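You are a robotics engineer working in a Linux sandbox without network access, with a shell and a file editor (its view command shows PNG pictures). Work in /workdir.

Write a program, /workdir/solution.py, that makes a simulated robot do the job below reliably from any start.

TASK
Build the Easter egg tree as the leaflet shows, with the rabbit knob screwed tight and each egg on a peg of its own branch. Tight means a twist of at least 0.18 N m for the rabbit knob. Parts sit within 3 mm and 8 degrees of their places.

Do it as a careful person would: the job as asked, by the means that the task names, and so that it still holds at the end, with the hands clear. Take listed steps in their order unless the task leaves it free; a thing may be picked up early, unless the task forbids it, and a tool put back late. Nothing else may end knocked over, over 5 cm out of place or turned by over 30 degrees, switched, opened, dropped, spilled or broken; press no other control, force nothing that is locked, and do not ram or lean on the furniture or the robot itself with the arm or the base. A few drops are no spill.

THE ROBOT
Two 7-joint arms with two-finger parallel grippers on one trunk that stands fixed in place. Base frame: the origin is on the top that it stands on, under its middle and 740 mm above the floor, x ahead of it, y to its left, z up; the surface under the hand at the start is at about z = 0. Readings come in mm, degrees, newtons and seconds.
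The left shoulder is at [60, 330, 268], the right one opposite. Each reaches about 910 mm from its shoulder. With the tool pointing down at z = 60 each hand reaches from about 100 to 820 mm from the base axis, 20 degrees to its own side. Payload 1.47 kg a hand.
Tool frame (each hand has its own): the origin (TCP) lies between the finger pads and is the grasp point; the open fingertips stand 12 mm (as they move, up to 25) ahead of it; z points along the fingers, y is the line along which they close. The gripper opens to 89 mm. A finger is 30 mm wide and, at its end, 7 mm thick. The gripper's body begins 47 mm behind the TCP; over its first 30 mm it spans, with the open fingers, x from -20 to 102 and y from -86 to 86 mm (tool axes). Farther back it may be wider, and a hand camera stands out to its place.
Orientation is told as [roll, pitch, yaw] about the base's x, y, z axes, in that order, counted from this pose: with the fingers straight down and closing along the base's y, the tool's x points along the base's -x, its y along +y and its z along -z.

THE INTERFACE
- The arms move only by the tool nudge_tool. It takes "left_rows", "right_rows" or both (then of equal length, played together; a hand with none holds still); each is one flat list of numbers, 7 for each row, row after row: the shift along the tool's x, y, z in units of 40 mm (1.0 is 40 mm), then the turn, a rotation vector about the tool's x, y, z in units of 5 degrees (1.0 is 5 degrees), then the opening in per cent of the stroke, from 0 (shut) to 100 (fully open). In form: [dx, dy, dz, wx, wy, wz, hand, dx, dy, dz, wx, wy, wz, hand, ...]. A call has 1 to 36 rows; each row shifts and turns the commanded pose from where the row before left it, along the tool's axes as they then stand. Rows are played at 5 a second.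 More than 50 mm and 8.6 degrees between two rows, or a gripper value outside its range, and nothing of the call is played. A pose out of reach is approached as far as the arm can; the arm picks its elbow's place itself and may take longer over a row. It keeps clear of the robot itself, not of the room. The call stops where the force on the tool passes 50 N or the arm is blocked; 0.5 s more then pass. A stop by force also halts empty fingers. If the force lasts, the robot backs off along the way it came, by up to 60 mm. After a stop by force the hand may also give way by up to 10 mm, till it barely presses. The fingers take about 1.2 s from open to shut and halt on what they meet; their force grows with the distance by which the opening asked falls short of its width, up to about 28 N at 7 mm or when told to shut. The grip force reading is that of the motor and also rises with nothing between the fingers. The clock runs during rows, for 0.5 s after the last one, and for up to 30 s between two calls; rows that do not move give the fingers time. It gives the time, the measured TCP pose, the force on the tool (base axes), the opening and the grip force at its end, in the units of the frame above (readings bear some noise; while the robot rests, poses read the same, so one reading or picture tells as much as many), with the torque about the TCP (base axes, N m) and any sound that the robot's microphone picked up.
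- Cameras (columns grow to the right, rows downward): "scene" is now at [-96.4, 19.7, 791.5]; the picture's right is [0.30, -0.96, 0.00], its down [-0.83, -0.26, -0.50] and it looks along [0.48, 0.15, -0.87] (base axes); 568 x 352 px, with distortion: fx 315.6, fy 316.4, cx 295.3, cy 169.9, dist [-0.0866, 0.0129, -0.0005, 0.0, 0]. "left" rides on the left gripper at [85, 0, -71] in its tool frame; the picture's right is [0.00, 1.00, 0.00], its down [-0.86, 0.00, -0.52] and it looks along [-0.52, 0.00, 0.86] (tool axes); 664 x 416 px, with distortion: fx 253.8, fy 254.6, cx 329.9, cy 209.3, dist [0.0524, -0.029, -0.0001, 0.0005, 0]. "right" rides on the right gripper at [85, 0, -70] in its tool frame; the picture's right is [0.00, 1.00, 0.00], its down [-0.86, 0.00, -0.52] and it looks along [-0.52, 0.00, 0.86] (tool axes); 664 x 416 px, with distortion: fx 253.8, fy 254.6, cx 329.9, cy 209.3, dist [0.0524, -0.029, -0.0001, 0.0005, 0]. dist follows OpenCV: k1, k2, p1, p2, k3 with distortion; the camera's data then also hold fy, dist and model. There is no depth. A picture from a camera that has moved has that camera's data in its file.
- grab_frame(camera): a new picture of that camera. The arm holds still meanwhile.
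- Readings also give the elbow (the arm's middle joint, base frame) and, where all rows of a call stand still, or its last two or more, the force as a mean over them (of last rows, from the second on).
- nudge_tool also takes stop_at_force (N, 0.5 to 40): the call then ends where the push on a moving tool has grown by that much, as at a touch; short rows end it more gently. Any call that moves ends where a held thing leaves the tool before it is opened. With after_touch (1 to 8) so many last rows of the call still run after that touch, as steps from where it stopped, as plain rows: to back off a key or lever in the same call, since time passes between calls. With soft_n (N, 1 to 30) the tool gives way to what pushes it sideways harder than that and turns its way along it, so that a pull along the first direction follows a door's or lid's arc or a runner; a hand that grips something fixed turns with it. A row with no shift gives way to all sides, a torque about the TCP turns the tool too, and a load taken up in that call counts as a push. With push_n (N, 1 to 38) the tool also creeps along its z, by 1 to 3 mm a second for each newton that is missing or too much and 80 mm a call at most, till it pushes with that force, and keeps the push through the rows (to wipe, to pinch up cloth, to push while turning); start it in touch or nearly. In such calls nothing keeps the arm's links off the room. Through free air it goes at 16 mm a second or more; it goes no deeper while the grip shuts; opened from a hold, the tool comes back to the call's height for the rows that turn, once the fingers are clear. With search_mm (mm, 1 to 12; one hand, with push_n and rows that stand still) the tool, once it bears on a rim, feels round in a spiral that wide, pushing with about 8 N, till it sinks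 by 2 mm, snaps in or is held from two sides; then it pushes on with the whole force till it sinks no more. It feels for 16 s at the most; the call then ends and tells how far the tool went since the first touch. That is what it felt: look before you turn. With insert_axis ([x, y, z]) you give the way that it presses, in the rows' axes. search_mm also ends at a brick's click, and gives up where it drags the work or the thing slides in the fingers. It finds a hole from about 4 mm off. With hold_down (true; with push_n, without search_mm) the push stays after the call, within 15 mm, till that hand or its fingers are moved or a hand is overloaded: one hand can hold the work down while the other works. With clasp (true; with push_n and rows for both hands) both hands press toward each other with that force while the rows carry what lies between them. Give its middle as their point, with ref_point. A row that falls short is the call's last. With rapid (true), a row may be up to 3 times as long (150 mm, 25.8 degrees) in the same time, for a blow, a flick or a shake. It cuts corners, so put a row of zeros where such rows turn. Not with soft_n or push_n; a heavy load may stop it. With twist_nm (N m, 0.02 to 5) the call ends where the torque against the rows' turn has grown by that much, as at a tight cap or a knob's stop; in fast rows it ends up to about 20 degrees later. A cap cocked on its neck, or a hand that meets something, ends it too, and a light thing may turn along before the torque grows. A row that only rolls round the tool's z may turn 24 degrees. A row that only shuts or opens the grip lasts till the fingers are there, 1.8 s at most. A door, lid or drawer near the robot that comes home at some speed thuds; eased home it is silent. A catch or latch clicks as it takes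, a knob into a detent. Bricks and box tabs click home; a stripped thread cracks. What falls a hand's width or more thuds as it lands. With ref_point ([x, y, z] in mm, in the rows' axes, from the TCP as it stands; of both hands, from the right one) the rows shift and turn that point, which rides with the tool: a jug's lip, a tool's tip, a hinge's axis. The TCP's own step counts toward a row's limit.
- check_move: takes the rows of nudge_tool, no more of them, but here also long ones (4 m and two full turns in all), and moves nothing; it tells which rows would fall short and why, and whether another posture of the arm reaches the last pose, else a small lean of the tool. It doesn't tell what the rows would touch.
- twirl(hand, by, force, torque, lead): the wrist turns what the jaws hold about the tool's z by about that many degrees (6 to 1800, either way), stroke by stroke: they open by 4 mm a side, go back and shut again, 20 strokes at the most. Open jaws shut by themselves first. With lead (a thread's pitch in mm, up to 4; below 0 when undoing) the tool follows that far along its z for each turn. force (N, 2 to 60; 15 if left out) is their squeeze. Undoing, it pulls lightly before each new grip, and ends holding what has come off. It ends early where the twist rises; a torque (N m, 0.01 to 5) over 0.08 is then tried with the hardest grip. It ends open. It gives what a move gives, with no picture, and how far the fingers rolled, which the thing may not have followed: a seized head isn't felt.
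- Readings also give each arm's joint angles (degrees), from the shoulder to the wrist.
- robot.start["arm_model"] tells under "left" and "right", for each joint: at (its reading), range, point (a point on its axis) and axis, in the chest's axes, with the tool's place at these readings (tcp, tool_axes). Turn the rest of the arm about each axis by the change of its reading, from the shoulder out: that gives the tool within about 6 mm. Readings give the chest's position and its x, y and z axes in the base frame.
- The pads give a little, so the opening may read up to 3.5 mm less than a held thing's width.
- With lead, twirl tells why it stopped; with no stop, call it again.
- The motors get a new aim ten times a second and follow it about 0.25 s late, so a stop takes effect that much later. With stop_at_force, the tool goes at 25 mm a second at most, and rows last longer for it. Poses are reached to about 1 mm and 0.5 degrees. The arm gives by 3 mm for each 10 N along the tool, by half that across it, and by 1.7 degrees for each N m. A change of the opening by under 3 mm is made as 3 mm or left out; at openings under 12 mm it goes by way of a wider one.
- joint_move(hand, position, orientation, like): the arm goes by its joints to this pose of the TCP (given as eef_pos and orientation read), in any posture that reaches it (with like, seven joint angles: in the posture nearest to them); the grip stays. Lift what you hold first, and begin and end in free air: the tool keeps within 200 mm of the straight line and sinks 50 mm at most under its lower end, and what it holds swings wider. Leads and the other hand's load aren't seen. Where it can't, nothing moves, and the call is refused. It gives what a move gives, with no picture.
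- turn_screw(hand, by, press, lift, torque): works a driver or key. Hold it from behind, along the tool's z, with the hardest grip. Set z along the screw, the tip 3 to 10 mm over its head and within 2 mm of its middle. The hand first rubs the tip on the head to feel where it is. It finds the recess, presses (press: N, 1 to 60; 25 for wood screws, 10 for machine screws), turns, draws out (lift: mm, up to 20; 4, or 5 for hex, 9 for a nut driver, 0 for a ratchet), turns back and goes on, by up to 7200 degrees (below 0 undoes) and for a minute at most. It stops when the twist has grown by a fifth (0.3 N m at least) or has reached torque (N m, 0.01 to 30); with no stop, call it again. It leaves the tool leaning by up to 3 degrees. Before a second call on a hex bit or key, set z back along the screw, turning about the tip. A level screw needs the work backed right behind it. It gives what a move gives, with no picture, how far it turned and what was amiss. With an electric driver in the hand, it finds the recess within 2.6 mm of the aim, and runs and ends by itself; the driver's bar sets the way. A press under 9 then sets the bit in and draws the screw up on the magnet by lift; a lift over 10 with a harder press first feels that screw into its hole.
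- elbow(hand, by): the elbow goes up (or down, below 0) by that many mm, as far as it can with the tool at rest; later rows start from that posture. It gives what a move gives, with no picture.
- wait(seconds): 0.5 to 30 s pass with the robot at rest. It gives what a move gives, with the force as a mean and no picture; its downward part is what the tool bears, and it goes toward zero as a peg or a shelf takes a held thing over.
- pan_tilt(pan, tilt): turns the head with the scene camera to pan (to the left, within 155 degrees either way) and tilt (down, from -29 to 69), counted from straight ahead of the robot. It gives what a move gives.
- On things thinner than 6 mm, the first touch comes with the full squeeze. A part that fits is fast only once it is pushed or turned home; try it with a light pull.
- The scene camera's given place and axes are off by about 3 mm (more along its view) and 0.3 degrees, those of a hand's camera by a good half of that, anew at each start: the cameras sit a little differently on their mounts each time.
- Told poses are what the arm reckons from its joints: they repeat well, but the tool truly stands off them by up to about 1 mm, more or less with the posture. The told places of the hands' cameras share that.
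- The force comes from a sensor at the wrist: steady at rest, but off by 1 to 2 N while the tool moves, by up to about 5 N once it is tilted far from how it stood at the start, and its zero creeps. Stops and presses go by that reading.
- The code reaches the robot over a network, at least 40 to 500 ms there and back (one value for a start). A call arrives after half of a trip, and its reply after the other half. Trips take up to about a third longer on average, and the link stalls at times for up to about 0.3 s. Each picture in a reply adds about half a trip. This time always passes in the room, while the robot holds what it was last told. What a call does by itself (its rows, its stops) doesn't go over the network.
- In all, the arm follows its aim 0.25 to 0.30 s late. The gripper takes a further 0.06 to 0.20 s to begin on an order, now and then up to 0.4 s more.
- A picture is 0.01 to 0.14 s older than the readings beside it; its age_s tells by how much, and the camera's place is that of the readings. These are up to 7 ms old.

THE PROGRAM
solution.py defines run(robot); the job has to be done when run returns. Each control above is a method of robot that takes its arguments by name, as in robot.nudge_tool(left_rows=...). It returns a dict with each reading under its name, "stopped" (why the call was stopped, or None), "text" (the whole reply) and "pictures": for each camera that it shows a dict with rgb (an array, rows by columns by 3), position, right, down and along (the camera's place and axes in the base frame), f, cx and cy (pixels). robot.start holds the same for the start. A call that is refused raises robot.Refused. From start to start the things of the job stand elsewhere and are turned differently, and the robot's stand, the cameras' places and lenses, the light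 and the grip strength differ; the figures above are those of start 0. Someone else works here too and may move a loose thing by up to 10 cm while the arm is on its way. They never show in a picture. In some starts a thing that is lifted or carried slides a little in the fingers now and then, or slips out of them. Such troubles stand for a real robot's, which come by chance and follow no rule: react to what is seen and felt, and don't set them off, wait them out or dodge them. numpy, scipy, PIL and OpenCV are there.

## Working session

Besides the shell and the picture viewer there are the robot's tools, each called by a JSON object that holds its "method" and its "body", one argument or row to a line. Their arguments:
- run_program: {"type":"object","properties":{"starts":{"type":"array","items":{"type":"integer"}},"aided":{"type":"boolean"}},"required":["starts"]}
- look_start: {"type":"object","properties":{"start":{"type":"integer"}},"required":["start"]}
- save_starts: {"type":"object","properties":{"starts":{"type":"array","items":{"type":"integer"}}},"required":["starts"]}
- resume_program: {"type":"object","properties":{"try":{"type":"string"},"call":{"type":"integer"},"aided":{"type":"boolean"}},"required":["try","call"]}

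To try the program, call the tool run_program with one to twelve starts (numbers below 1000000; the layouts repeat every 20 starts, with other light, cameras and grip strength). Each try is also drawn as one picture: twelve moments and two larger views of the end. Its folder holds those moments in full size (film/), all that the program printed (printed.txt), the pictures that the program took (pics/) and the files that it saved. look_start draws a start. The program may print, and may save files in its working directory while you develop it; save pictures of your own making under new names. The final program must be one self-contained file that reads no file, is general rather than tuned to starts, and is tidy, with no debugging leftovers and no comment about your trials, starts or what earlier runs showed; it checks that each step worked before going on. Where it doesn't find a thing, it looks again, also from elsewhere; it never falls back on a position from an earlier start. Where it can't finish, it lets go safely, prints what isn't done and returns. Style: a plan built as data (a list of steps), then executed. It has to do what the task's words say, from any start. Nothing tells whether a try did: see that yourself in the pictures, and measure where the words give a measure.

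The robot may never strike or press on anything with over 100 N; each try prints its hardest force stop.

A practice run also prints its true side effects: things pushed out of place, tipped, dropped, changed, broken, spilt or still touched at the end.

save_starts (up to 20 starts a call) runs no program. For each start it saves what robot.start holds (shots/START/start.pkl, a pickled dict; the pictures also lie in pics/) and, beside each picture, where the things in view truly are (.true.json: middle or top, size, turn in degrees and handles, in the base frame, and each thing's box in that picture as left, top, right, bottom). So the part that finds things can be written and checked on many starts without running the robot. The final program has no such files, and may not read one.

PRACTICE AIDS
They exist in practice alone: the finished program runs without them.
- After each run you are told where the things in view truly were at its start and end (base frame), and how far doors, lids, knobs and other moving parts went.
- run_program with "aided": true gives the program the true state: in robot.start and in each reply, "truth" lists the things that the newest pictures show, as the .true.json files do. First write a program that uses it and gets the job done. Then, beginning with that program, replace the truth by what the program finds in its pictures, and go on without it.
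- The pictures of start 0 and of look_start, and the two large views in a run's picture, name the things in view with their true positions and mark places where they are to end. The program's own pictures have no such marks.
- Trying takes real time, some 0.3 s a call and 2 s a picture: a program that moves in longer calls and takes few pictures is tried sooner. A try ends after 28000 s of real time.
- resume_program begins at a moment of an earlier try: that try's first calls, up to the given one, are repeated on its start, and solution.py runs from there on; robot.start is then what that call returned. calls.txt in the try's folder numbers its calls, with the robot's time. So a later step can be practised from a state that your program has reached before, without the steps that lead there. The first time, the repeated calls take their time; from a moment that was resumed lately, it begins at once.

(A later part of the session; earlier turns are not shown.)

{"method": "run_program", "body": {
  "starts": [84,85,86,87,88,89,90,91,92,93,94,95]
}}

```text
start 84: the program ran to its end; ended at 985 s after 355 calls; force stops 0; side effects: none; picture: runs/034_start84/film.png
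truly, at the start (base frame, mm): egg tree foot middle [412.0, 98.0, 105.0], turned 42.0 degrees; longest branch middle [341.0, 311.0, 13.0], turned 0.0 degrees; wooden bead middle [411.0, -280.0, 17.0], turned -178.0 degrees; pink peg egg middle [211.0, -161.0, 25.0], turned -177.0 degrees; pink peg egg middle [563.0, -215.0, 25.0], turned 130.0 degrees; long branch middle [474.0, 457.0, 13.0], turned 11.0 degrees; wooden bead middle [478.0, -202.0, 17.0], turned 81.0 degrees; blue peg egg middle [465.0, -360.0, 25.0], turned -24.0 degrees; blue peg egg middle [437.0, -110.0, 25.0], turned -120.0 degrees; short branch middle [356.0, 249.0, 13.0], turned -1.0 degrees; wooden bead middle [514.0, -302.0, 17.0], turned -3.0 degrees; yellow peg egg middle [256.0, 134.0, 25.0], turned 111.0 degrees; yellow peg egg middle [256.0, -243.0, 25.0], turned -61.0 degrees; shortest branch middle [363.0, 376.0, 13.0], turned -3.0 degrees; purple peg egg middle [337.0, -84.0, 25.0], turned -125.0 degrees; purple peg egg middle [336.0, -294.0, 25.0], turned -44.0 degrees
truly, at the end (base frame, mm): egg tree foot middle [413.0, 100.0, 105.0], turned 41.0 degrees; longest branch middle [412.0, 101.0, 52.0], turned 40.0 degrees; wooden bead middle [413.0, 101.0, 119.0], turned -144.0 degrees; pink peg egg middle [500.0, 175.0, 79.0], turned -122.0 degrees; pink peg egg middle [325.0, 27.0, 79.0], turned 37.0 degrees; long branch middle [413.0, 101.0, 100.0], turned -50.0 degrees; wooden bead middle [413.0, 101.0, 167.0], turned 131.0 degrees; blue peg egg middle [474.0, 29.0, 127.0], turned 16.0 degrees; blue peg egg middle [353.0, 173.0, 127.0], turned -94.0 degrees; short branch middle [413.0, 101.0, 148.0], turned 40.0 degrees; wooden bead middle [412.0, 100.0, 71.0], turned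 97.0 degrees; yellow peg egg middle [467.0, 146.0, 175.0], turned 92.0 degrees; yellow peg egg middle [359.0, 57.0, 175.0], turned -35.0 degrees; shortest branch middle [413.0, 100.0, 196.0], turned -51.0 degrees; purple peg egg middle [382.0, 139.0, 222.0], turned -99.0 degrees; purple peg egg middle [444.0, 62.0, 222.0], turned -20.0 degrees
Done: survey
Done: site foot
Done: make room
Done: put on longest branch
Setback in step 'put on bead': the bead is not where it was seen
Done: site foot
Done: make room
Done: put on bead
Done: put on long branch
Done: put on bead
Done: put on short branch
Done: put on bead
Done: put on shortest branch
Done: screw on rabbit knob
Done: put on pink egg
Done: put on pink egg
Done: put on blue egg
Done: put on blue egg
Done: put on yellow egg
Done: put on yellow egg
Done: put on purple egg
Done: put on purple egg
Done: inspect

start 85: the program ran to its end; ended at 1047 s after 369 calls; force stops 0; side effects: none; picture: runs/034_start85/film.png
truly, at the start (base frame, mm): egg tree foot middle [391.0, 117.0, 105.0], turned -71.0 degrees; longest branch middle [389.0, 262.0, 13.0], turned 0.0 degrees; wooden bead middle [309.0, -382.0, 17.0], turned -91.0 degrees; pink peg egg middle [368.0, -209.0, 25.0], turned 2.0 degrees; pink peg egg middle [303.0, -133.0, 25.0], turned 24.0 degrees; long branch middle [372.0, 437.0, 13.0], turned -162.0 degrees; wooden bead middle [279.0, -58.0, 17.0], turned -95.0 degrees; blue peg egg middle [364.0, -275.0, 25.0], turned 115.0 degrees; blue peg egg middle [166.0, -216.0, 25.0], turned -112.0 degrees; short branch middle [241.0, 68.0, 13.0], turned -102.0 degrees; wooden bead middle [355.0, -40.0, 17.0], turned 18.0 degrees; yellow peg egg middle [381.0, -476.0, 25.0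], turned 142.0 degrees; yellow peg egg middle [273.0, -199.0, 25.0], turned 94.0 degrees; shortest branch middle [434.0, 318.0, 13.0], turned -168.0 degrees; purple peg egg middle [579.0, -351.0, 25.0], turned -123.0 degrees; purple peg egg middle [445.0, -299.0, 25.0], turned -10.0 degrees
truly, at the end (base frame, mm): egg tree foot middle [391.0, 115.0, 105.0], turned -71.0 degrees; longest branch middle [392.0, 115.0, 52.0], turned -71.0 degrees; wooden bead middle [392.0, 116.0, 167.0], turned -27.0 degrees; pink peg egg middle [429.0, 6.0, 79.0], turned 21.0 degrees; pink peg egg middle [355.0, 225.0, 79.0], turned 72.0 degrees; long branch middle [391.0, 116.0, 100.0], turned -162.0 degrees; wooden bead middle [391.0, 116.0, 119.0], turned -62.0 degrees; blue peg egg middle [301.0, 87.0, 127.0], turned 173.0 degrees; blue peg egg middle [480.0, 145.0, 127.0], turned -63.0 degrees; short branch middle [391.0, 116.0, 148.0], turned -72.0 degrees; wooden bead middle [391.0, 115.0, 71.0], turned 80.0 degrees; yellow peg egg middle [413.0, 49.0, 175.0], turned -143.0 degrees; yellow peg egg middle [370.0, 182.0, 175.0], turned 128.0 degrees; shortest branch middle [391.0, 115.0, 196.0], turned -165.0 degrees; purple peg egg middle [439.0, 129.0, 223.0], turned -80.0 degrees; purple peg egg middle [343.0, 102.0, 223.0], turned 38.0 degrees
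Done: survey
Done: site foot
Done: make room
Done: put on longest branch
Done: put on bead
Done: put on long branch
Done: put on bead
Done: put on short branch
Done: put on bead
Done: put on shortest branch
Setback in step 'screw on rabbit knob': no rabbit knob is in sight
Done: site foot
Done: make room
Done: screw on rabbit knob
Done: put on pink egg
Done: put on pink egg
Setback in step 'put on blue egg': the fingers did not close on the blue egg
Done: site foot
Done: make room
Done: put on blue egg
Done: put on blue egg
Done: put on yellow egg
Done: put on yellow egg
Done: put on purple egg
Done: put on purple egg
Done: inspect

start 86: the program ran to its end; ended at 1131 s after 395 calls; force stops 0; side effects: none; picture: runs/034_start86/film.png
truly, at the start (base frame, mm): egg tree foot middle [374.0, 71.0, 105.0], turned -81.0 degrees; longest branch middle [394.0, 310.0, 13.0], turned -1.0 degrees; wooden bead middle [236.0, 66.0, 17.0], turned 51.0 degrees; pink peg egg middle [356.0, -156.0, 25.0], turned 85.0 degrees; pink peg egg middle [455.0, -331.0, 25.0], turned -23.0 degrees; long branch middle [410.0, 483.0, 13.0], turned 170.0 degrees; wooden bead middle [316.0, -244.0, 17.0], turned -176.0 degrees; blue peg egg middle [482.0, -193.0, 25.0], turned -82.0 degrees; blue peg egg middle [560.0, -253.0, 25.0], turned 24.0 degrees; short branch middle [162.0, 182.0, 13.0], turned 144.0 degrees; wooden bead middle [488.0, -24.0, 17.0], turned -98.0 degrees; yellow peg egg middle [417.0, -249.0, 25.0], turned -131.0 degrees; yellow peg egg middle [464.0, -93.0, 25.0], turned 46.0 degrees; shortest branch middle [372.0, 388.0, 13.0], turned -173.0 degrees; purple peg egg middle [205.0, -206.0, 25.0], turned -69.0 degrees; purple peg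 egg middle [559.0, -319.0, 25.0], turned 108.0 degrees
truly, at the end (base frame, mm): egg tree foot middle [374.0, 70.0, 105.0], turned -82.0 degrees; longest branch middle [374.0, 69.0, 52.0], turned -82.0 degrees; wooden bead middle [374.0, 70.0, 71.0], turned 41.0 degrees; pink peg egg middle [357.0, 183.0, 79.0], turned 121.0 degrees; pink peg egg middle [391.0, -44.0, 79.0], turned 14.0 degrees; long branch middle [374.0, 70.0, 100.0], turned 8.0 degrees; blue peg egg middle [282.0, 58.0, 127.0], turned -27.0 degrees; blue peg egg middle [468.0, 83.0, 127.0], turned 67.0 degrees; short branch middle [374.0, 70.0, 148.0], turned 97.0 degrees; wooden bead middle [374.0, 70.0, 167.0], turned -105.0 degrees; yellow peg egg middle [383.0, 0.0, 175.0], turned -125.0 degrees; yellow peg egg middle [366.0, 139.0, 174.0], turned 54.0 degrees; shortest branch middle [375.0, 70.0, 196.0], turned -174.0 degrees; purple peg egg middle [325.0, 64.0, 222.0], turned -29.0 degrees; purple peg egg middle [424.0, 75.0, 222.0], turned 141.0 degrees; rabbit knob middle [374.0, 70.0, 227.0], turned -14.0 degrees
Done: survey
Done: site foot
Done: make room
Done: put on longest branch
Done: put on bead
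Setback in step 'put on long branch': the long branch slipped out of the left hand
Done: site foot
Done: make room
Done: put on long branch
Setback in step 'put on bead': the fingers did not close on the bead
Done: site foot
Done: make room
Done: put on bead
Done: put on short branch
Done: put on bead
Done: put on shortest branch
Done: screw on rabbit knob
Done: put on pink egg
Done: put on pink egg
Done: put on blue egg
Done: put on blue egg
Done: put on yellow egg
Done: put on yellow egg
Done: put on purple egg
Done: put on purple egg
Done: inspect

start 87: the program ran to its end; ended at 975 s after 373 calls; force stops 0; side effects: none; picture: runs/034_start87/film.png
truly, at the start (base frame, mm): egg tree foot middle [375.0, 107.0, 105.0], turned -81.0 degrees; longest branch middle [315.0, 308.0, 13.0], turned 1.0 degrees; wooden bead middle [506.0, -349.0, 17.0], turned -174.0 degrees; pink peg egg middle [233.0, -39.0, 25.0], turned 172.0 degrees; pink peg egg middle [292.0, -78.0, 25.0], turned -102.0 degrees; long branch middle [547.0, 393.0, 13.0], turned 172.0 degrees; wooden bead middle [500.0, 139.0, 17.0], turned 169.0 degrees; blue peg egg middle [610.0, -354.0, 25.0], turned -2.0 degrees; blue peg egg middle [220.0, -179.0, 25.0], turned -61.0 degrees; short branch middle [412.0, 252.0, 13.0], turned -1.0 degrees; wooden bead middle [380.0, -79.0, 17.0], turned -123.0 degrees; yellow peg egg middle [384.0, -242.0, 25.0], turned 105.0 degrees; yellow peg egg middle [385.0, -176.0, 25.0], turned 7.0 degrees; shortest branch middle [498.0, 487.0, 13.0], turned -9.0 degrees; purple peg egg middle [620.0, -202.0, 25.0], turned 154.0 degrees; purple peg egg middle [222.0, -309.0, 25.0], turned 44.0 degrees
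truly, at the end (base frame, mm): egg tree foot middle [376.0, 107.0, 105.0], turned -81.0 degrees; longest branch middle [376.0, 107.0, 52.0], turned -82.0 degrees; wooden bead middle [376.0, 106.0, 167.0], turned -122.0 degrees; pink peg egg middle [359.0, 221.0, 79.0], turned -133.0 degrees; pink peg egg middle [393.0, -7.0, 79.0], turned -96.0 degrees; long branch middle [376.0, 107.0, 100.0], turned -172.0 degrees; wooden bead middle [376.0, 106.0, 71.0], turned -138.0 degrees; blue peg egg middle [469.0, 120.0, 127.0], turned 53.0 degrees; blue peg egg middle [283.0, 94.0, 127.0], turned -22.0 degrees; short branch middle [375.0, 106.0, 148.0], turned -82.0 degrees; wooden bead middle [375.0, 107.0, 119.0], turned -121.0 degrees; yellow peg egg middle [384.0, 37.0, 175.0], turned 112.0 degrees; yellow peg egg middle [366.0, 176.0, 175.0], turned 28.0 degrees; shortest branch middle [376.0, 107.0, 196.0], turned 6.0 degrees; purple peg egg middle [326.0, 101.0, 222.0], turned -122.0 degrees; purple peg egg middle [425.0, 112.0, 222.0], turned 95.0 degrees
Done: survey
Done: site foot
Setback in step 'make room': there is no room to take the rabbit knob
Done: site foot
Setback in step 'make room': there is no clear way for the left hand
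Done: site foot
Done: make room
Done: put on longest branch
Done: put on bead
Done: put on long branch
Done: put on bead
Done: put on short branch
Done: put on bead
Done: put on shortest branch
Done: screw on rabbit knob
Done: put on pink egg
Done: put on pink egg
Done: put on blue egg
Done: put on blue egg
Done: put on yellow egg
Done: put on yellow egg
Done: put on purple egg
Done: put on purple egg
Done: inspect

start 88: the program ran to its end; ended at 1015 s after 370 calls; force stops 0; side effects: none; picture: runs/034_start88/film.png
truly, at the start (base frame, mm): egg tree foot middle [262.0, 208.0, 105.0], turned 169.0 degrees; longest branch middle [502.0, 405.0, 13.0], turned -2.0 degrees; wooden bead middle [245.0, -181.0, 17.0], turned 28.0 degrees; pink peg egg middle [416.0, -177.0, 25.0], turned -109.0 degrees; pink peg egg middle [380.0, -87.0, 25.0], turned -144.0 degrees; long branch middle [183.0, 480.0, 13.0], turned 38.0 degrees; wooden bead middle [359.0, 5.0, 17.0], turned 179.0 degrees; blue peg egg middle [141.0, 16.0, 25.0], turned 165.0 degrees; blue peg egg middle [461.0, 106.0, 25.0], turned 153.0 degrees; short branch middle [401.0, 324.0, 13.0], turned 1.0 degrees; wooden bead middle [622.0, -258.0, 17.0], turned 121.0 degrees; yellow peg egg middle [579.0, -109.0, 25.0], turned 28.0 degrees; yellow peg egg middle [243.0, -77.0, 25.0], turned 136.0 degrees; shortest branch middle [461.0, 478.0, 13.0], turned -24.0 degrees; purple peg egg middle [430.0, -260.0, 25.0], turned -92.0 degrees; purple peg egg middle [353.0, -252.0, 25.0], turned 179.0 degrees
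truly, at the end (base frame, mm): egg tree foot middle [333.0, 201.0, 105.0], turned 171.0 degrees; longest branch middle [332.0, 202.0, 52.0], turned 170.0 degrees; wooden bead middle [333.0, 201.0, 119.0], turned 27.0 degrees; pink peg egg middle [445.0, 182.0, 79.0], turned -74.0 degrees; pink peg egg middle [219.0, 221.0, 79.0], turned -108.0 degrees; long branch middle [333.0, 201.0, 100.0], turned -100.0 degrees; wooden bead middle [332.0, 201.0, 71.0], turned -146.0 degrees; blue peg egg middle [350.0, 293.0, 127.0], turned -100.0 degrees; blue peg egg middle [316.0, 109.0, 127.0], turned 143.0 degrees; short branch middle [333.0, 201.0, 148.0], turned -10.0 degrees; wooden bead middle [332.0, 201.0, 167.0], turned -177.0 degrees; yellow peg egg middle [402.0, 189.0, 175.0], turned 63.0 degrees; yellow peg egg middle [264.0, 214.0, 175.0], turned 142.0 degrees; shortest branch middle [333.0, 202.0, 196.0], turned -102.0 degrees; purple peg egg middle [323.0, 152.0, 222.0], turned -42.0 degrees; purple peg egg middle [343.0, 251.0, 222.0], turned -133.0 degrees
Done: survey
Setback in step 'site foot': the foot is not where it was seen
Done: site foot
Done: make room
Done: put on longest branch
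Done: put on bead
Done: put on long branch
Done: put on bead
Done: put on short branch
Done: put on bead
Done: put on shortest branch
Done: screw on rabbit knob
Done: put on pink egg
Done: put on pink egg
Done: put on blue egg
Done: put on blue egg
Done: put on yellow egg
Done: put on yellow egg
Done: put on purple egg
Done: put on purple egg
Done: inspect

start 89: the program ran to its end; ended at 1127 s after 413 calls; force stops 0; side effects: none; picture: runs/034_start89/film.png
truly, at the start (base frame, mm): egg tree foot middle [350.0, -34.0, 105.0], turned -89.0 degrees; longest branch middle [316.0, 200.0, 13.0], turned 5.0 degrees; wooden bead middle [228.0, -279.0, 17.0], turned 27.0 degrees; pink peg egg middle [499.0, -315.0, 25.0], turned 131.0 degrees; pink peg egg middle [335.0, -215.0, 25.0], turned 126.0 degrees; long branch middle [475.0, 408.0, 13.0], turned -35.0 degrees; wooden bead middle [432.0, -247.0, 17.0], turned -162.0 degrees; blue peg egg middle [150.0, -71.0, 25.0], turned 46.0 degrees; blue peg egg middle [261.0, -175.0, 25.0], turned 94.0 degrees; short branch middle [166.0, 49.0, 13.0], turned 28.0 degrees; wooden bead middle [462.0, -415.0, 17.0], turned 102.0 degrees; yellow peg egg middle [232.0, -86.0, 25.0], turned 54.0 degrees; yellow peg egg middle [382.0, -432.0, 25.0], turned 71.0 degrees; shortest branch middle [429.0, 270.0, 13.0], turned 176.0 degrees; purple peg egg middle [159.0, -333.0, 25.0], turned -158.0 degrees; purple peg egg middle [360.0, -338.0, 25.0], turned 77.0 degrees
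truly, at the end (base frame, mm): egg tree foot middle [349.0, -36.0, 105.0], turned -89.0 degrees; longest branch middle [350.0, -36.0, 52.0], turned 91.0 degrees; wooden bead middle [349.0, -37.0, 71.0], turned 105.0 degrees; pink peg egg middle [352.0, -152.0, 79.0], turned 163.0 degrees; pink peg egg middle [348.0, 79.0, 79.0], turned 173.0 degrees; long branch middle [349.0, -37.0, 100.0], turned 0.0 degrees; wooden bead middle [349.0, -37.0, 119.0], turned -162.0 degrees; blue peg egg middle [443.0, -37.0, 127.0], turned 76.0 degrees; blue peg egg middle [254.0, -37.0, 127.0], turned 95.0 degrees; short branch middle [349.0, -36.0, 148.0], turned -90.0 degrees; wooden bead middle [349.0, -37.0, 167.0], turned 161.0 degrees; yellow peg egg middle [349.0, -107.0, 175.0], turned 70.0 degrees; yellow peg egg middle [350.0, 34.0, 175.0], turned 145.0 degrees; shortest branch middle [349.0, -36.0, 196.0], turned 179.0 degrees; purple peg egg middle [399.0, -37.0, 222.0], turned -112.0 degrees; purple peg egg middle [299.0, -36.0, 222.0], turned 121.0 degrees
Done: survey
Done: site foot
Done: make room
Done: put on longest branch
Done: put on bead
Done: put on long branch
Done: put on bead
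Setback in step 'put on short branch': the hand touched something beside the short branch
Done: site foot
Done: make room
Done: put on short branch
Done: put on bead
Done: put on shortest branch
Done: screw on rabbit knob
Done: put on pink egg
Done: put on pink egg
Done: put on blue egg
Done: put on blue egg
Done: put on yellow egg
Done: put on yellow egg
Done: put on purple egg
Setback in step 'put on purple egg': the left hand did not arrive: stopped in row 2 (left hand): the arm was blocked (arm near the robot's body); the commanded pose is now the measured one
Done: site foot
Done: make room
Setback in step 'put on purple egg': the right hand did not arrive: out of reach
Done: site foot
Done: make room
Done: put on purple egg
Done: inspect

start 90: the program ran to its end; ended at 1005 s after 371 calls; force stops 0; side effects: none; picture: runs/034_start90/film.png
truly, at the start (base frame, mm): egg tree foot middle [323.0, -6.0, 105.0], turned -89.0 degrees; longest branch middle [282.0, 257.0, 13.0], turned -2.0 degrees; wooden bead middle [432.0, -244.0, 17.0], turned -4.0 degrees; pink peg egg middle [115.0, -124.0, 25.0], turned -93.0 degrees; pink peg egg middle [255.0, -357.0, 25.0], turned 51.0 degrees; long branch middle [321.0, 482.0, 13.0], turned 107.0 degrees; wooden bead middle [115.0, -14.0, 17.0], turned 162.0 degrees; blue peg egg middle [238.0, -428.0, 25.0], turned 124.0 degrees; blue peg egg middle [418.0, -414.0, 25.0], turned 120.0 degrees; short branch middle [353.0, 180.0, 13.0], turned 0.0 degrees; wooden bead middle [43.0, -181.0, 17.0], turned 10.0 degrees; yellow peg egg middle [436.0, -103.0, 25.0], turned -20.0 degrees; yellow peg egg middle [357.0, -174.0, 25.0], turned -53.0 degrees; shortest branch middle [384.0,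 312.0, 13.0], turned 0.0 degrees; purple peg egg middle [292.0, -198.0, 25.0], turned -77.0 degrees; purple peg egg middle [380.0, -314.0, 25.0], turned 21.0 degrees
truly, at the end (base frame, mm): egg tree foot middle [323.0, -6.0, 105.0], turned -89.0 degrees; longest branch middle [323.0, -7.0, 52.0], turned 90.0 degrees; pink peg egg middle [322.0, 109.0, 79.0], turned -46.0 degrees; pink peg egg middle [323.0, -122.0, 79.0], turned -86.0 degrees; long branch middle [324.0, -6.0, 100.0], turned 0.0 degrees; wooden bead middle [323.0, -7.0, 71.0], turned 141.0 degrees; blue peg egg middle [417.0, -6.0, 127.0], turned -177.0 degrees; blue peg egg middle [230.0, -5.0, 127.0], turned -165.0 degrees; short branch middle [323.0, -7.0, 148.0], turned 89.0 degrees; wooden bead middle [324.0, -6.0, 167.0], turned 54.0 degrees; yellow peg egg middle [322.0, -76.0, 175.0], turned -7.0 degrees; yellow peg egg middle [325.0, 63.0, 175.0], turned -81.0 degrees; shortest branch middle [323.0, -7.0, 196.0], turned -1.0 degrees; purple peg egg middle [273.0, -5.0, 222.0], turned -29.0 degrees; purple peg egg middle [373.0, -7.0, 222.0], turned 64.0 degrees; rabbit knob middle [323.0, -6.0, 227.0], turned -1.0 degrees
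Done: survey
Done: site foot
Done: make room
Done: put on longest branch
Done: put on bead
Done: put on long branch
Done: put on bead
Setback in step 'put on short branch': the fingers did not close on the short branch
Done: site foot
Done: make room
Done: put on short branch
Done: put on bead
Done: put on shortest branch
Done: screw on rabbit knob
Done: put on pink egg
Done: put on pink egg
Done: put on blue egg
Done: put on blue egg
Done: put on yellow egg
Done: put on yellow egg
Done: put on purple egg
Done: put on purple egg
Done: inspect

start 91: the program ran to its end; ended at 1031 s after 382 calls; force stops 0; side effects: none; picture: runs/034_start91/film.png
truly, at the start (base frame, mm): egg tree foot middle [228.0, 157.0, 105.0], turned -47.0 degrees; longest branch middle [430.0, 421.0, 13.0], turned 2.0 degrees; wooden bead middle [418.0, 69.0, 17.0], turned -78.0 degrees; pink peg egg middle [189.0, -190.0, 25.0], turned -151.0 degrees; pink peg egg middle [435.0, -103.0, 25.0], turned 121.0 degrees; long branch middle [273.0, 619.0, 13.0], turned -56.0 degrees; wooden bead middle [179.0, -51.0, 17.0], turned 29.0 degrees; blue peg egg middle [173.0, -116.0, 25.0], turned -107.0 degrees; blue peg egg middle [486.0, 28.0, 25.0], turned 175.0 degrees; short branch middle [293.0, 366.0, 13.0], turned -2.0 degrees; wooden bead middle [385.0, -32.0, 17.0], turned -167.0 degrees; yellow peg egg middle [426.0, 167.0, 25.0], turned -69.0 degrees; yellow peg egg middle [527.0, -190.0, 25.0], turned 79.0 degrees; shortest branch middle [350.0, 480.0, 13.0], turned 5.0 degrees; purple peg egg middle [322.0, -45.0, 25.0], turned -9.0 degrees; purple peg egg middle [413.0, -302.0, 25.0], turned 155.0 degrees
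truly, at the end (base frame, mm): egg tree foot middle [263.0, 136.0, 105.0], turned -72.0 degrees; longest branch middle [262.0, 136.0, 52.0], turned -71.0 degrees; wooden bead middle [263.0, 136.0, 71.0], turned -93.0 degrees; pink peg egg middle [299.0, 26.0, 79.0], turned 168.0 degrees; pink peg egg middle [226.0, 245.0, 79.0], turned 170.0 degrees; long branch middle [263.0, 136.0, 100.0], turned -162.0 degrees; wooden bead middle [262.0, 136.0, 167.0], turned 50.0 degrees; blue peg egg middle [353.0, 164.0, 127.0], turned -59.0 degrees; blue peg egg middle [173.0, 108.0, 127.0], turned -153.0 degrees; short branch middle [262.0, 136.0, 148.0], turned -73.0 degrees; wooden bead middle [264.0, 137.0, 119.0], turned 166.0 degrees; yellow peg egg middle [283.0, 69.0, 175.0], turned -98.0 degrees; yellow peg egg middle [242.0, 203.0, 175.0], turned 143.0 degrees; shortest branch middle [263.0, 136.0, 196.0], turned 17.0 degrees; purple peg egg middle [215.0, 121.0, 222.0], turned 22.0 degrees; purple peg egg middle [310.0, 151.0, 222.0], turned -162.0 degrees
Done: survey
Setback in step 'site foot': the right hand did not arrive: out of reach
Done: site foot
Done: make room
Done: put on longest branch
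Done: put on bead
Done: put on long branch
Done: put on bead
Done: put on short branch
Done: put on bead
Done: put on shortest branch
Done: screw on rabbit knob
Done: put on pink egg
Done: put on pink egg
Done: put on blue egg
Done: put on blue egg
Done: put on yellow egg
Done: put on yellow egg
Done: put on purple egg
Done: put on purple egg
Done: inspect

start 92: the program ran to its end; ended at 1053 s after 364 calls; force stops 0; side effects: none; picture: runs/034_start92/film.png
truly, at the start (base frame, mm): egg tree foot middle [388.0, -130.0, 105.0], turned -92.0 degrees; longest branch middle [415.0, 127.0, 13.0], turned 0.0 degrees; wooden bead middle [248.0, -268.0, 17.0], turned -85.0 degrees; pink peg egg middle [230.0, -111.0, 25.0], turned -147.0 degrees; pink peg egg middle [395.0, -297.0, 25.0], turned 146.0 degrees; long branch middle [372.0, 333.0, 13.0], turned 112.0 degrees; wooden bead middle [390.0, -497.0, 17.0], turned -6.0 degrees; blue peg egg middle [533.0, -410.0, 25.0], turned 56.0 degrees; blue peg egg middle [178.0, -231.0, 25.0], turned 56.0 degrees; short branch middle [346.0, 61.0, 13.0], turned 2.0 degrees; wooden bead middle [510.0, -581.0, 17.0], turned 90.0 degrees; yellow peg egg middle [495.0, -316.0, 25.0], turned -4.0 degrees; yellow peg egg middle [504.0, -520.0, 25.0], turned 52.0 degrees; shortest branch middle [398.0, 191.0, 13.0], turned -5.0 degrees; purple peg egg middle [499.0, -114.0, 25.0], turned -155.0 degrees; purple peg egg middle [413.0, -571.0, 25.0], turned -139.0 degrees
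truly, at the end (base frame, mm): egg tree foot middle [386.0, -129.0, 105.0], turned -94.0 degrees; longest branch middle [386.0, -129.0, 52.0], turned -94.0 degrees; wooden bead middle [387.0, -129.0, 119.0], turned -60.0 degrees; pink peg egg middle [378.0, -244.0, 79.0], turned -92.0 degrees; pink peg egg middle [394.0, -15.0, 79.0], turned -96.0 degrees; long branch middle [386.0, -130.0, 100.0], turned 176.0 degrees; wooden bead middle [386.0, -129.0, 71.0], turned 49.0 degrees; blue peg egg middle [479.0, -136.0, 127.0], turned 69.0 degrees; blue peg egg middle [292.0, -124.0, 127.0], turned -82.0 degrees; short branch middle [386.0, -130.0, 148.0], turned 86.0 degrees; wooden bead middle [387.0, -130.0, 167.0], turned -154.0 degrees; yellow peg egg middle [391.0, -60.0, 175.0], turned 9.0 degrees; yellow peg egg middle [380.0, -199.0, 175.0], turned 91.0 degrees; shortest branch middle [386.0, -129.0, 196.0], turned -6.0 degrees; purple peg egg middle [336.0, -124.0, 222.0], turned -158.0 degrees; purple peg egg middle [435.0, -134.0, 222.0], turned -84.0 degrees
Done: survey
Done: site foot
Done: make room
Done: put on longest branch
Done: put on bead
Done: put on long branch
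Done: put on bead
Done: put on short branch
Done: put on bead
Done: put on shortest branch
Done: screw on rabbit knob
Done: put on pink egg
Done: put on pink egg
Done: put on blue egg
Done: put on blue egg
Done: put on yellow egg
Done: put on yellow egg
Done: put on purple egg
Done: put on purple egg
Done: inspect

start 93: the program ran to its end; ended at 1003 s after 365 calls; force stops 0; side effects: none; picture: runs/034_start93/film.png
truly, at the start (base frame, mm): egg tree foot middle [339.0, -15.0, 105.0], turned -102.0 degrees; longest branch middle [433.0, 275.0, 13.0], turned -180.0 degrees; wooden bead middle [364.0, -268.0, 17.0], turned -108.0 degrees; pink peg egg middle [319.0, -456.0, 25.0], turned -101.0 degrees; pink peg egg middle [355.0, -204.0, 25.0], turned 91.0 degrees; long branch middle [520.0, 483.0, 13.0], turned 144.0 degrees; wooden bead middle [455.0, -303.0, 17.0], turned -105.0 degrees; blue peg egg middle [458.0, -442.0, 25.0], turned 48.0 degrees; blue peg egg middle [472.0, -67.0, 25.0], turned 10.0 degrees; short branch middle [284.0, 204.0, 13.0], turned 163.0 degrees; wooden bead middle [646.0, -306.0, 17.0], turned 91.0 degrees; yellow peg egg middle [205.0, -235.0, 25.0], turned 163.0 degrees; yellow peg egg middle [354.0, -352.0, 25.0], turned 4.0 degrees; shortest branch middle [450.0, 207.0, 13.0], turned -1.0 degrees; purple peg egg middle [440.0, -208.0, 25.0], turned 164.0 degrees; rabbit knob middle [68.0, -196.0, 15.0], turned 15.0 degrees
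truly, at the end (base frame, mm): egg tree foot middle [338.0, -17.0, 105.0], turned -102.0 degrees; longest branch middle [338.0, -17.0, 52.0], turned 77.0 degrees; wooden bead middle [339.0, -17.0, 119.0], turned -50.0 degrees; pink peg egg middle [313.0, -130.0, 79.0], turned -160.0 degrees; pink peg egg middle [363.0, 96.0, 79.0], turned 138.0 degrees; long branch middle [338.0, -16.0, 100.0], turned 167.0 degrees; wooden bead middle [338.0, -17.0, 71.0], turned -46.0 degrees; blue peg egg middle [429.0, -38.0, 127.0], turned 92.0 degrees; blue peg egg middle [246.0, 5.0, 127.0], turned -106.0 degrees; short branch middle [338.0, -17.0, 148.0], turned 77.0 degrees; wooden bead middle [338.0, -16.0, 167.0], turned 137.0 degrees; yellow peg egg middle [354.0, 51.0, 175.0], turned -165.0 degrees; yellow peg egg middle [322.0, -86.0, 175.0], turned 62.0 degrees; shortest branch middle [338.0, -17.0, 196.0], turned -14.0 degrees; purple peg egg middle [387.0, -29.0, 222.0], turned 76.0 degrees; purple peg egg middle [289.0, -4.0, 222.0], turned -163.0 degrees
Done: survey
Done: site foot
Done: make room
Done: put on longest branch
Done: put on bead
Done: put on long branch
Done: put on bead
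Done: put on short branch
Done: put on bead
Done: put on shortest branch
Setback in step 'screw on rabbit knob': there is no clear way for the left hand
Done: site foot
Done: make room
Done: screw on rabbit knob
Done: put on pink egg
Done: put on pink egg
Done: put on blue egg
Done: put on blue egg
Done: put on yellow egg
Done: put on yellow egg
Done: put on purple egg
Done: put on purple egg
Done: inspect

start 94: the program ran to its end; ended at 1048 s after 387 calls; force stops 0; side effects: none; picture: runs/034_start94/film.png
truly, at the start (base frame, mm): egg tree foot middle [324.0, 116.0, 105.0], turned -13.0 degrees; longest branch middle [345.0, 331.0, 13.0], turned -9.0 degrees; wooden bead middle [332.0, -14.0, 17.0], turned -100.0 degrees; pink peg egg middle [429.0, -68.0, 25.0], turned -134.0 degrees; pink peg egg middle [225.0, -358.0, 25.0], turned -84.0 degrees; long branch middle [179.0, 456.0, 13.0], turned 12.0 degrees; wooden bead middle [480.0, -237.0, 17.0], turned -30.0 degrees; blue peg egg middle [302.0, -373.0, 25.0], turned 49.0 degrees; blue peg egg middle [567.0, -222.0, 25.0], turned 58.0 degrees; short branch middle [241.0, 258.0, 13.0], turned 177.0 degrees; wooden bead middle [262.0, -155.0, 17.0], turned -22.0 degrees; yellow peg egg middle [180.0, -38.0, 25.0], turned -132.0 degrees; yellow peg egg middle [296.0, -299.0, 25.0], turned 131.0 degrees; shortest branch middle [328.0, 627.0, 13.0], turned 88.0 degrees; purple peg egg middle [386.0, -215.0, 25.0], turned 141.0 degrees; purple peg egg middle [190.0, -170.0, 25.0], turned 89.0 degrees
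truly, at the end (base frame, mm): egg tree foot middle [324.0, 115.0, 105.0], turned -13.0 degrees; longest branch middle [325.0, 114.0, 52.0], turned 166.0 degrees; wooden bead middle [324.0, 115.0, 71.0], turned -101.0 degrees; pink peg egg middle [213.0, 141.0, 79.0], turned -86.0 degrees; pink peg egg middle [436.0, 87.0, 79.0], turned -161.0 degrees; long branch middle [325.0, 115.0, 100.0], turned -104.0 degrees; wooden bead middle [324.0, 114.0, 119.0], turned 30.0 degrees; blue peg egg middle [347.0, 206.0, 127.0], turned -8.0 degrees; blue peg egg middle [303.0, 23.0, 127.0], turned 90.0 degrees; short branch middle [325.0, 115.0, 148.0], turned 166.0 degrees; wooden bead middle [325.0, 114.0, 167.0], turned -15.0 degrees; yellow peg egg middle [257.0, 133.0, 174.0], turned -100.0 degrees; yellow peg egg middle [393.0, 98.0, 174.0], turned 161.0 degrees; shortest branch middle [324.0, 115.0, 196.0], turned 75.0 degrees; purple peg egg middle [338.0, 163.0, 222.0], turned 169.0 degrees; purple peg egg middle [312.0, 67.0, 222.0], turned 121.0 degrees
Done: survey
Done: site foot
Done: make room
Setback in step 'put on longest branch': the fingers did not close on the longest branch
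Done: site foot
Done: make room
Done: put on longest branch
Done: put on bead
Done: put on long branch
Done: put on bead
Done: put on short branch
Done: put on bead
Setback in step 'put on shortest branch': the shortest branch slipped out of the left hand
Done: site foot
Done: make room
Done: put on shortest branch
Done: screw on rabbit knob
Done: put on pink egg
Done: put on pink egg
Done: put on blue egg
Done: put on blue egg
Done: put on yellow egg
Done: put on yellow egg
Done: put on purple egg
Done: put on purple egg
Done: inspect

start 95: the program ran to its end; ended at 1088 s after 387 calls; force stops 0; side effects: none; picture: runs/034_start95/film.png
truly, at the start (base frame, mm): egg tree foot middle [305.0, 89.0, 105.0], turned -9.0 degrees; longest branch middle [423.0, 312.0, 13.0], turned -2.0 degrees; wooden bead middle [168.0, -221.0, 17.0], turned -10.0 degrees; pink peg egg middle [475.0, -39.0, 25.0], turned 152.0 degrees; pink peg egg middle [446.0, -149.0, 25.0], turned -92.0 degrees; long branch middle [198.0, 512.0, 13.0], turned -171.0 degrees; wooden bead middle [458.0, 63.0, 17.0], turned 125.0 degrees; blue peg egg middle [232.0, -135.0, 25.0], turned 4.0 degrees; blue peg egg middle [521.0, -302.0, 25.0], turned 40.0 degrees; short branch middle [367.0, 228.0, 13.0], turned -180.0 degrees; wooden bead middle [315.0, -134.0, 17.0], turned -82.0 degrees; yellow peg egg middle [325.0, -50.0, 25.0], turned -71.0 degrees; yellow peg egg middle [579.0, -233.0, 25.0], turned 36.0 degrees; shortest branch middle [420.0, 370.0, 13.0], turned 5.0 degrees; purple peg egg middle [374.0, -339.0, 25.0], turned 164.0 degrees; purple peg egg middle [357.0, -408.0, 25.0], turned -121.0 degrees
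truly, at the end (base frame, mm): egg tree foot middle [304.0, 89.0, 105.0], turned -9.0 degrees; longest branch middle [305.0, 89.0, 52.0], turned -9.0 degrees; wooden bead middle [304.0, 89.0, 167.0], turned 24.0 degrees; pink peg egg middle [192.0, 107.0, 79.0], turned -158.0 degrees; pink peg egg middle [418.0, 71.0, 79.0], turned -71.0 degrees; long branch middle [304.0, 90.0, 100.0], turned 80.0 degrees; wooden bead middle [304.0, 90.0, 119.0], turned 168.0 degrees; blue peg egg middle [320.0, 182.0, 127.0], turned 55.0 degrees; blue peg egg middle [288.0, -3.0, 127.0], turned 90.0 degrees; short branch middle [304.0, 89.0, 148.0], turned 170.0 degrees; wooden bead middle [304.0, 90.0, 71.0], turned -61.0 degrees; yellow peg egg middle [373.0, 77.0, 175.0], turned -36.0 degrees; yellow peg egg middle [235.0, 101.0, 175.0], turned 101.0 degrees; shortest branch middle [304.0, 90.0, 196.0], turned -101.0 degrees; purple peg egg middle [295.0, 41.0, 223.0], turned -145.0 degrees; purple peg egg middle [314.0, 139.0, 223.0], turned -42.0 degrees
Done: survey
Done: site foot
Done: make room
Done: put on longest branch
Done: put on bead
Done: put on long branch
Done: put on bead
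Done: put on short branch
Done: put on bead
Done: put on shortest branch
Done: screw on rabbit knob
Done: put on pink egg
Done: put on pink egg
Done: put on blue egg
Done: put on blue egg
Done: put on yellow egg
Done: put on yellow egg
Done: put on purple egg
Done: put on purple egg
Done: inspect
```

```bash
cd /workdir/runs; ls 034_start89 | head; head -3 034_start89/calls.txt | cut -c1-300; grep -n -i 'block\|reach\|refus' 034_start89/calls.txt 034_start91/calls.txt | cut -c1-300 | head; tail -48 034_start89/calls.txt | cut -c1-140; ls 034_start89/pics | tail -22
```

```text
calls.txt
film
film.png
pics
printed.txt
solution.py
1 7.0 s nudge_tool
2 11.2 s joint_move
3 13.7 s nudge_tool
366 1030.0 s nudge_tool
367 1030.1 s grab_frame
368 1032.3 s nudge_tool
369 1032.5 s grab_frame
370 1037.9 s nudge_tool
371 1041.4 s joint_move
372 1043.6 s joint_move
373 1044.8 s pan_tilt
374 1045.0 s grab_frame
375 1049.1 s joint_move
376 1053.6 s nudge_tool
377 1055.3 s nudge_tool
378 1055.5 s grab_frame
379 1057.6 s nudge_tool
380 1060.7 s nudge_tool
381 1063.2 s nudge_tool
382 1064.1 s nudge_tool
383 1065.0 s nudge_tool
384 1065.2 s grab_frame
385 1069.4 s nudge_tool
386 1069.6 s grab_frame
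387 1074.5 s nudge_tool
388 1076.0 s nudge_tool
389 1077.7 s nudge_tool
390 1081.0 s nudge_tool
391 1083.2 s joint_move
392 1084.4 s pan_tilt
393 1084.5 s grab_frame
394 1089.8 s joint_move
395 1093.1 s nudge_tool
396 1095.6 s nudge_tool
397 1095.7 s grab_frame
398 1097.9 s nudge_tool
399 1101.0 s nudge_tool
400 1102.7 s nudge_tool
401 1104.4 s nudge_tool
402 1108.3 s nudge_tool
403 1108.5 s grab_frame
404 1109.9 s nudge_tool
405 1111.6 s nudge_tool
406 1116.3 s nudge_tool
407 1118.0 s nudge_tool
408 1119.6 s nudge_tool
409 1119.8 s grab_frame
410 1122.3 s nudge_tool
411 1125.7 s joint_move
412 1126.8 s pan_tilt
413 1127.0 s grab_frame
417_left.json
417_left.png
419_left.json
419_left.png
424_scene.json
424_scene.png
428_right.json
428_right.png
434_right.json
434_right.png
436_right.json
436_right.png
443_scene.json
443_scene.png
447_left.json
447_left.png
453_left.json
453_left.png
459_left.json
459_left.png
463_scene.json
463_scene.png
```

View /workdir/runs/034_start89/film.png

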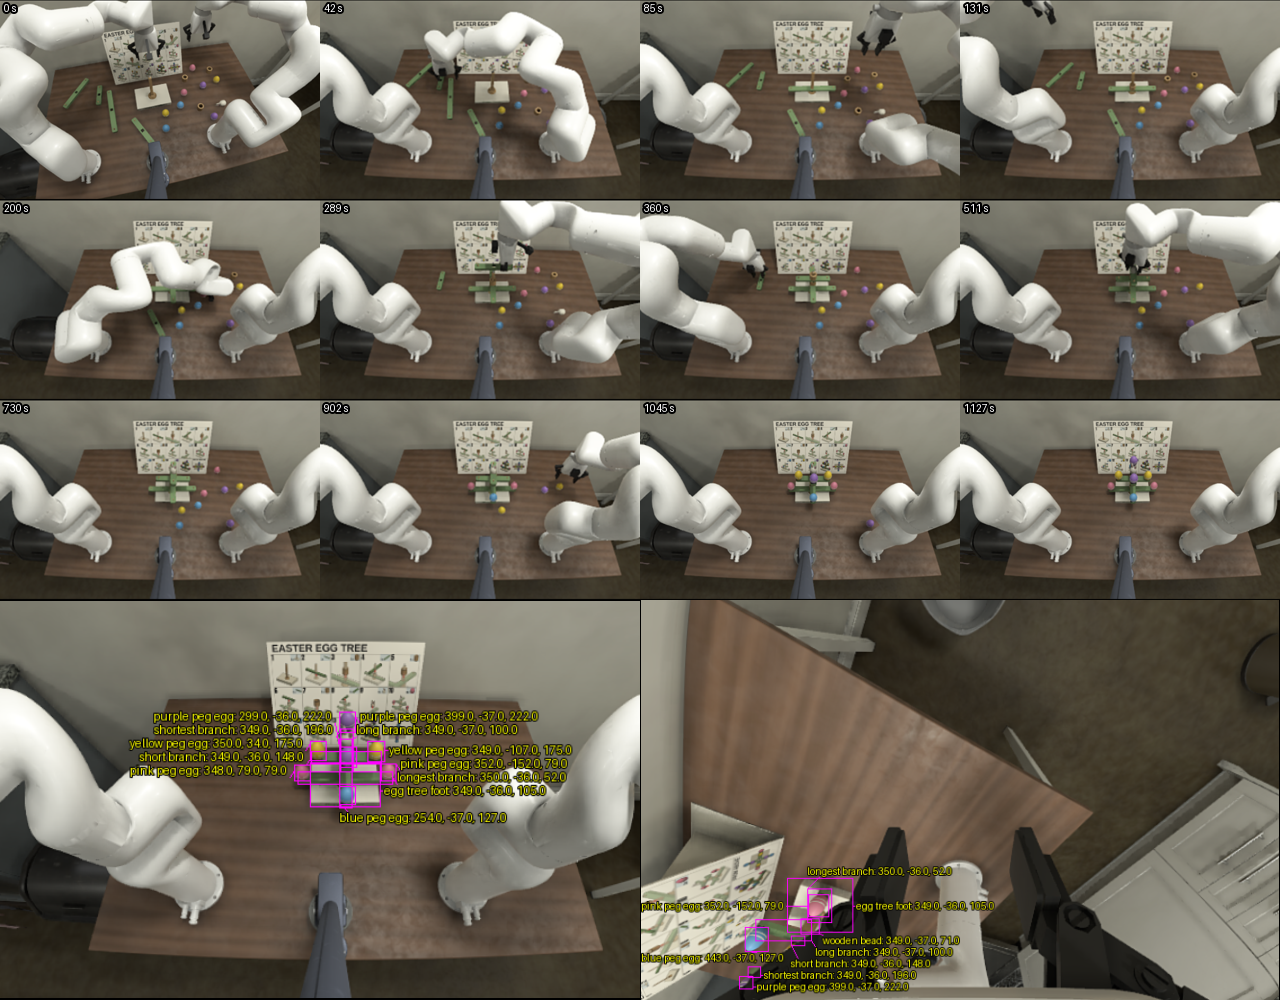

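```bash
cd /workdir/runs; ls -d 0[23]* | cut -c1-3 | uniq -c | tr '\n' ' '; echo; for f in $(grep -l 'slipped out' 0*/log.txt); do grep -q DROPPED $f && continue; echo "== $f"; grep -v '^      lag\|^   seen\|^\* ' $f | grep -B3 'slipped out' | grep -v '^--' | grep 'left\|slip\|held' | cut -c1-230 | sed 's/ M=\[[^]]*\]//; s/ q=\[[^]]*\]//; s/ F=\[[^]]*\]//; s/ o=\[[^]]*\]//'; done | head -70
```

```text
      2 020       6 021       6 023       9 026      10 027       3 030      12 031       5 032      12 033      12 034 
== 021_start31/log.txt
  #126 t=309 nudge l n=5  p=[391.3, 482.3, 96.6] w=0.0 stopped in row 5 (left hand): the held thing left the tool; the commanded pose i
Setback in step 'thread shortest branch': the shortest branch slipped out of the left hand
== 023_start30/log.txt
  #30 t=83 nudge r n=5  p=[358.8, 256.3, 96.2] w=0.0 stopped in row 5 (right hand): the held thing left the tool; the commanded pose is no
Setback in step 'thread longest branch': the longest branch slipped out of the right hand
== 026_start32/log.txt
  #161 t=448 nudge r n=4  p=[318.9, -395.6, 91.8] w=0.0 stopped in row 4 (right hand): the held thing left the tool; the commanded pos
Setback in step 'screw on rabbit knob': the rabbit knob slipped out of the right hand
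== 027_start48/log.txt
  #167 t=428 nudge l n=20  p=[460.3, 462.9, 231.0] w=0.0 stopped in row 6 (left hand): the held thing left the tool; the commanded pose 
Setback in step 'put on shortest branch': the shortest branch slipped out of the left hand
== 027_start50/log.txt
  #15 t=46 nudge l n=4  p=[186.2, 60.7, 91.9] w=0.0 stopped in row 4 (left hand): the held thing left the tool; the commanded pose is now 
Setback in step 'make room': the rabbit knob slipped out of the left hand
  #39 t=119 nudge l n=29  p=[187.9, 55.0, 92.5] w=0.0 stopped in row 1 (left hand): the held thing left the tool; the commanded pose is no
Setback in step 'make room': the rabbit knob slipped out of the left hand
== 031_start69/log.txt
  #55 t=134 nudge l n=21  p=[535.7, 363.2, 213.3] w=0.0 stopped in row 5 (left hand): the held thing left the tool; the commanded pose i
Setback in step 'put on long branch': the long branch slipped out of the left hand
== 031_start70/log.txt
  #68 t=170 nudge l n=28  p=[374.6, 493.4, 199.0] w=0.0 heard: thud | stopped in row 8 (left hand): the held thing left the tool; the com
Setback in step 'put on long branch': the long branch slipped out of the left hand
== 033_start81/log.txt
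  #19 t=51 nudge r n=5  p=[478.5, 116.9, 97.1] w=0.0 stopped in row 5 (right hand): the held thing left the tool; the commanded pose is now
Setback in step 'put on longest branch': the longest branch slipped out of the right hand
== 033_start83/log.txt
  #62 t=174 nudge l n=5  p=[486.7, 477.2, 97.6] w=0.0 stopped in row 5 (left hand): the held thing left the tool; the commanded pose is 
Setback in step 'put on long branch': the long branch slipped out of the left hand
```

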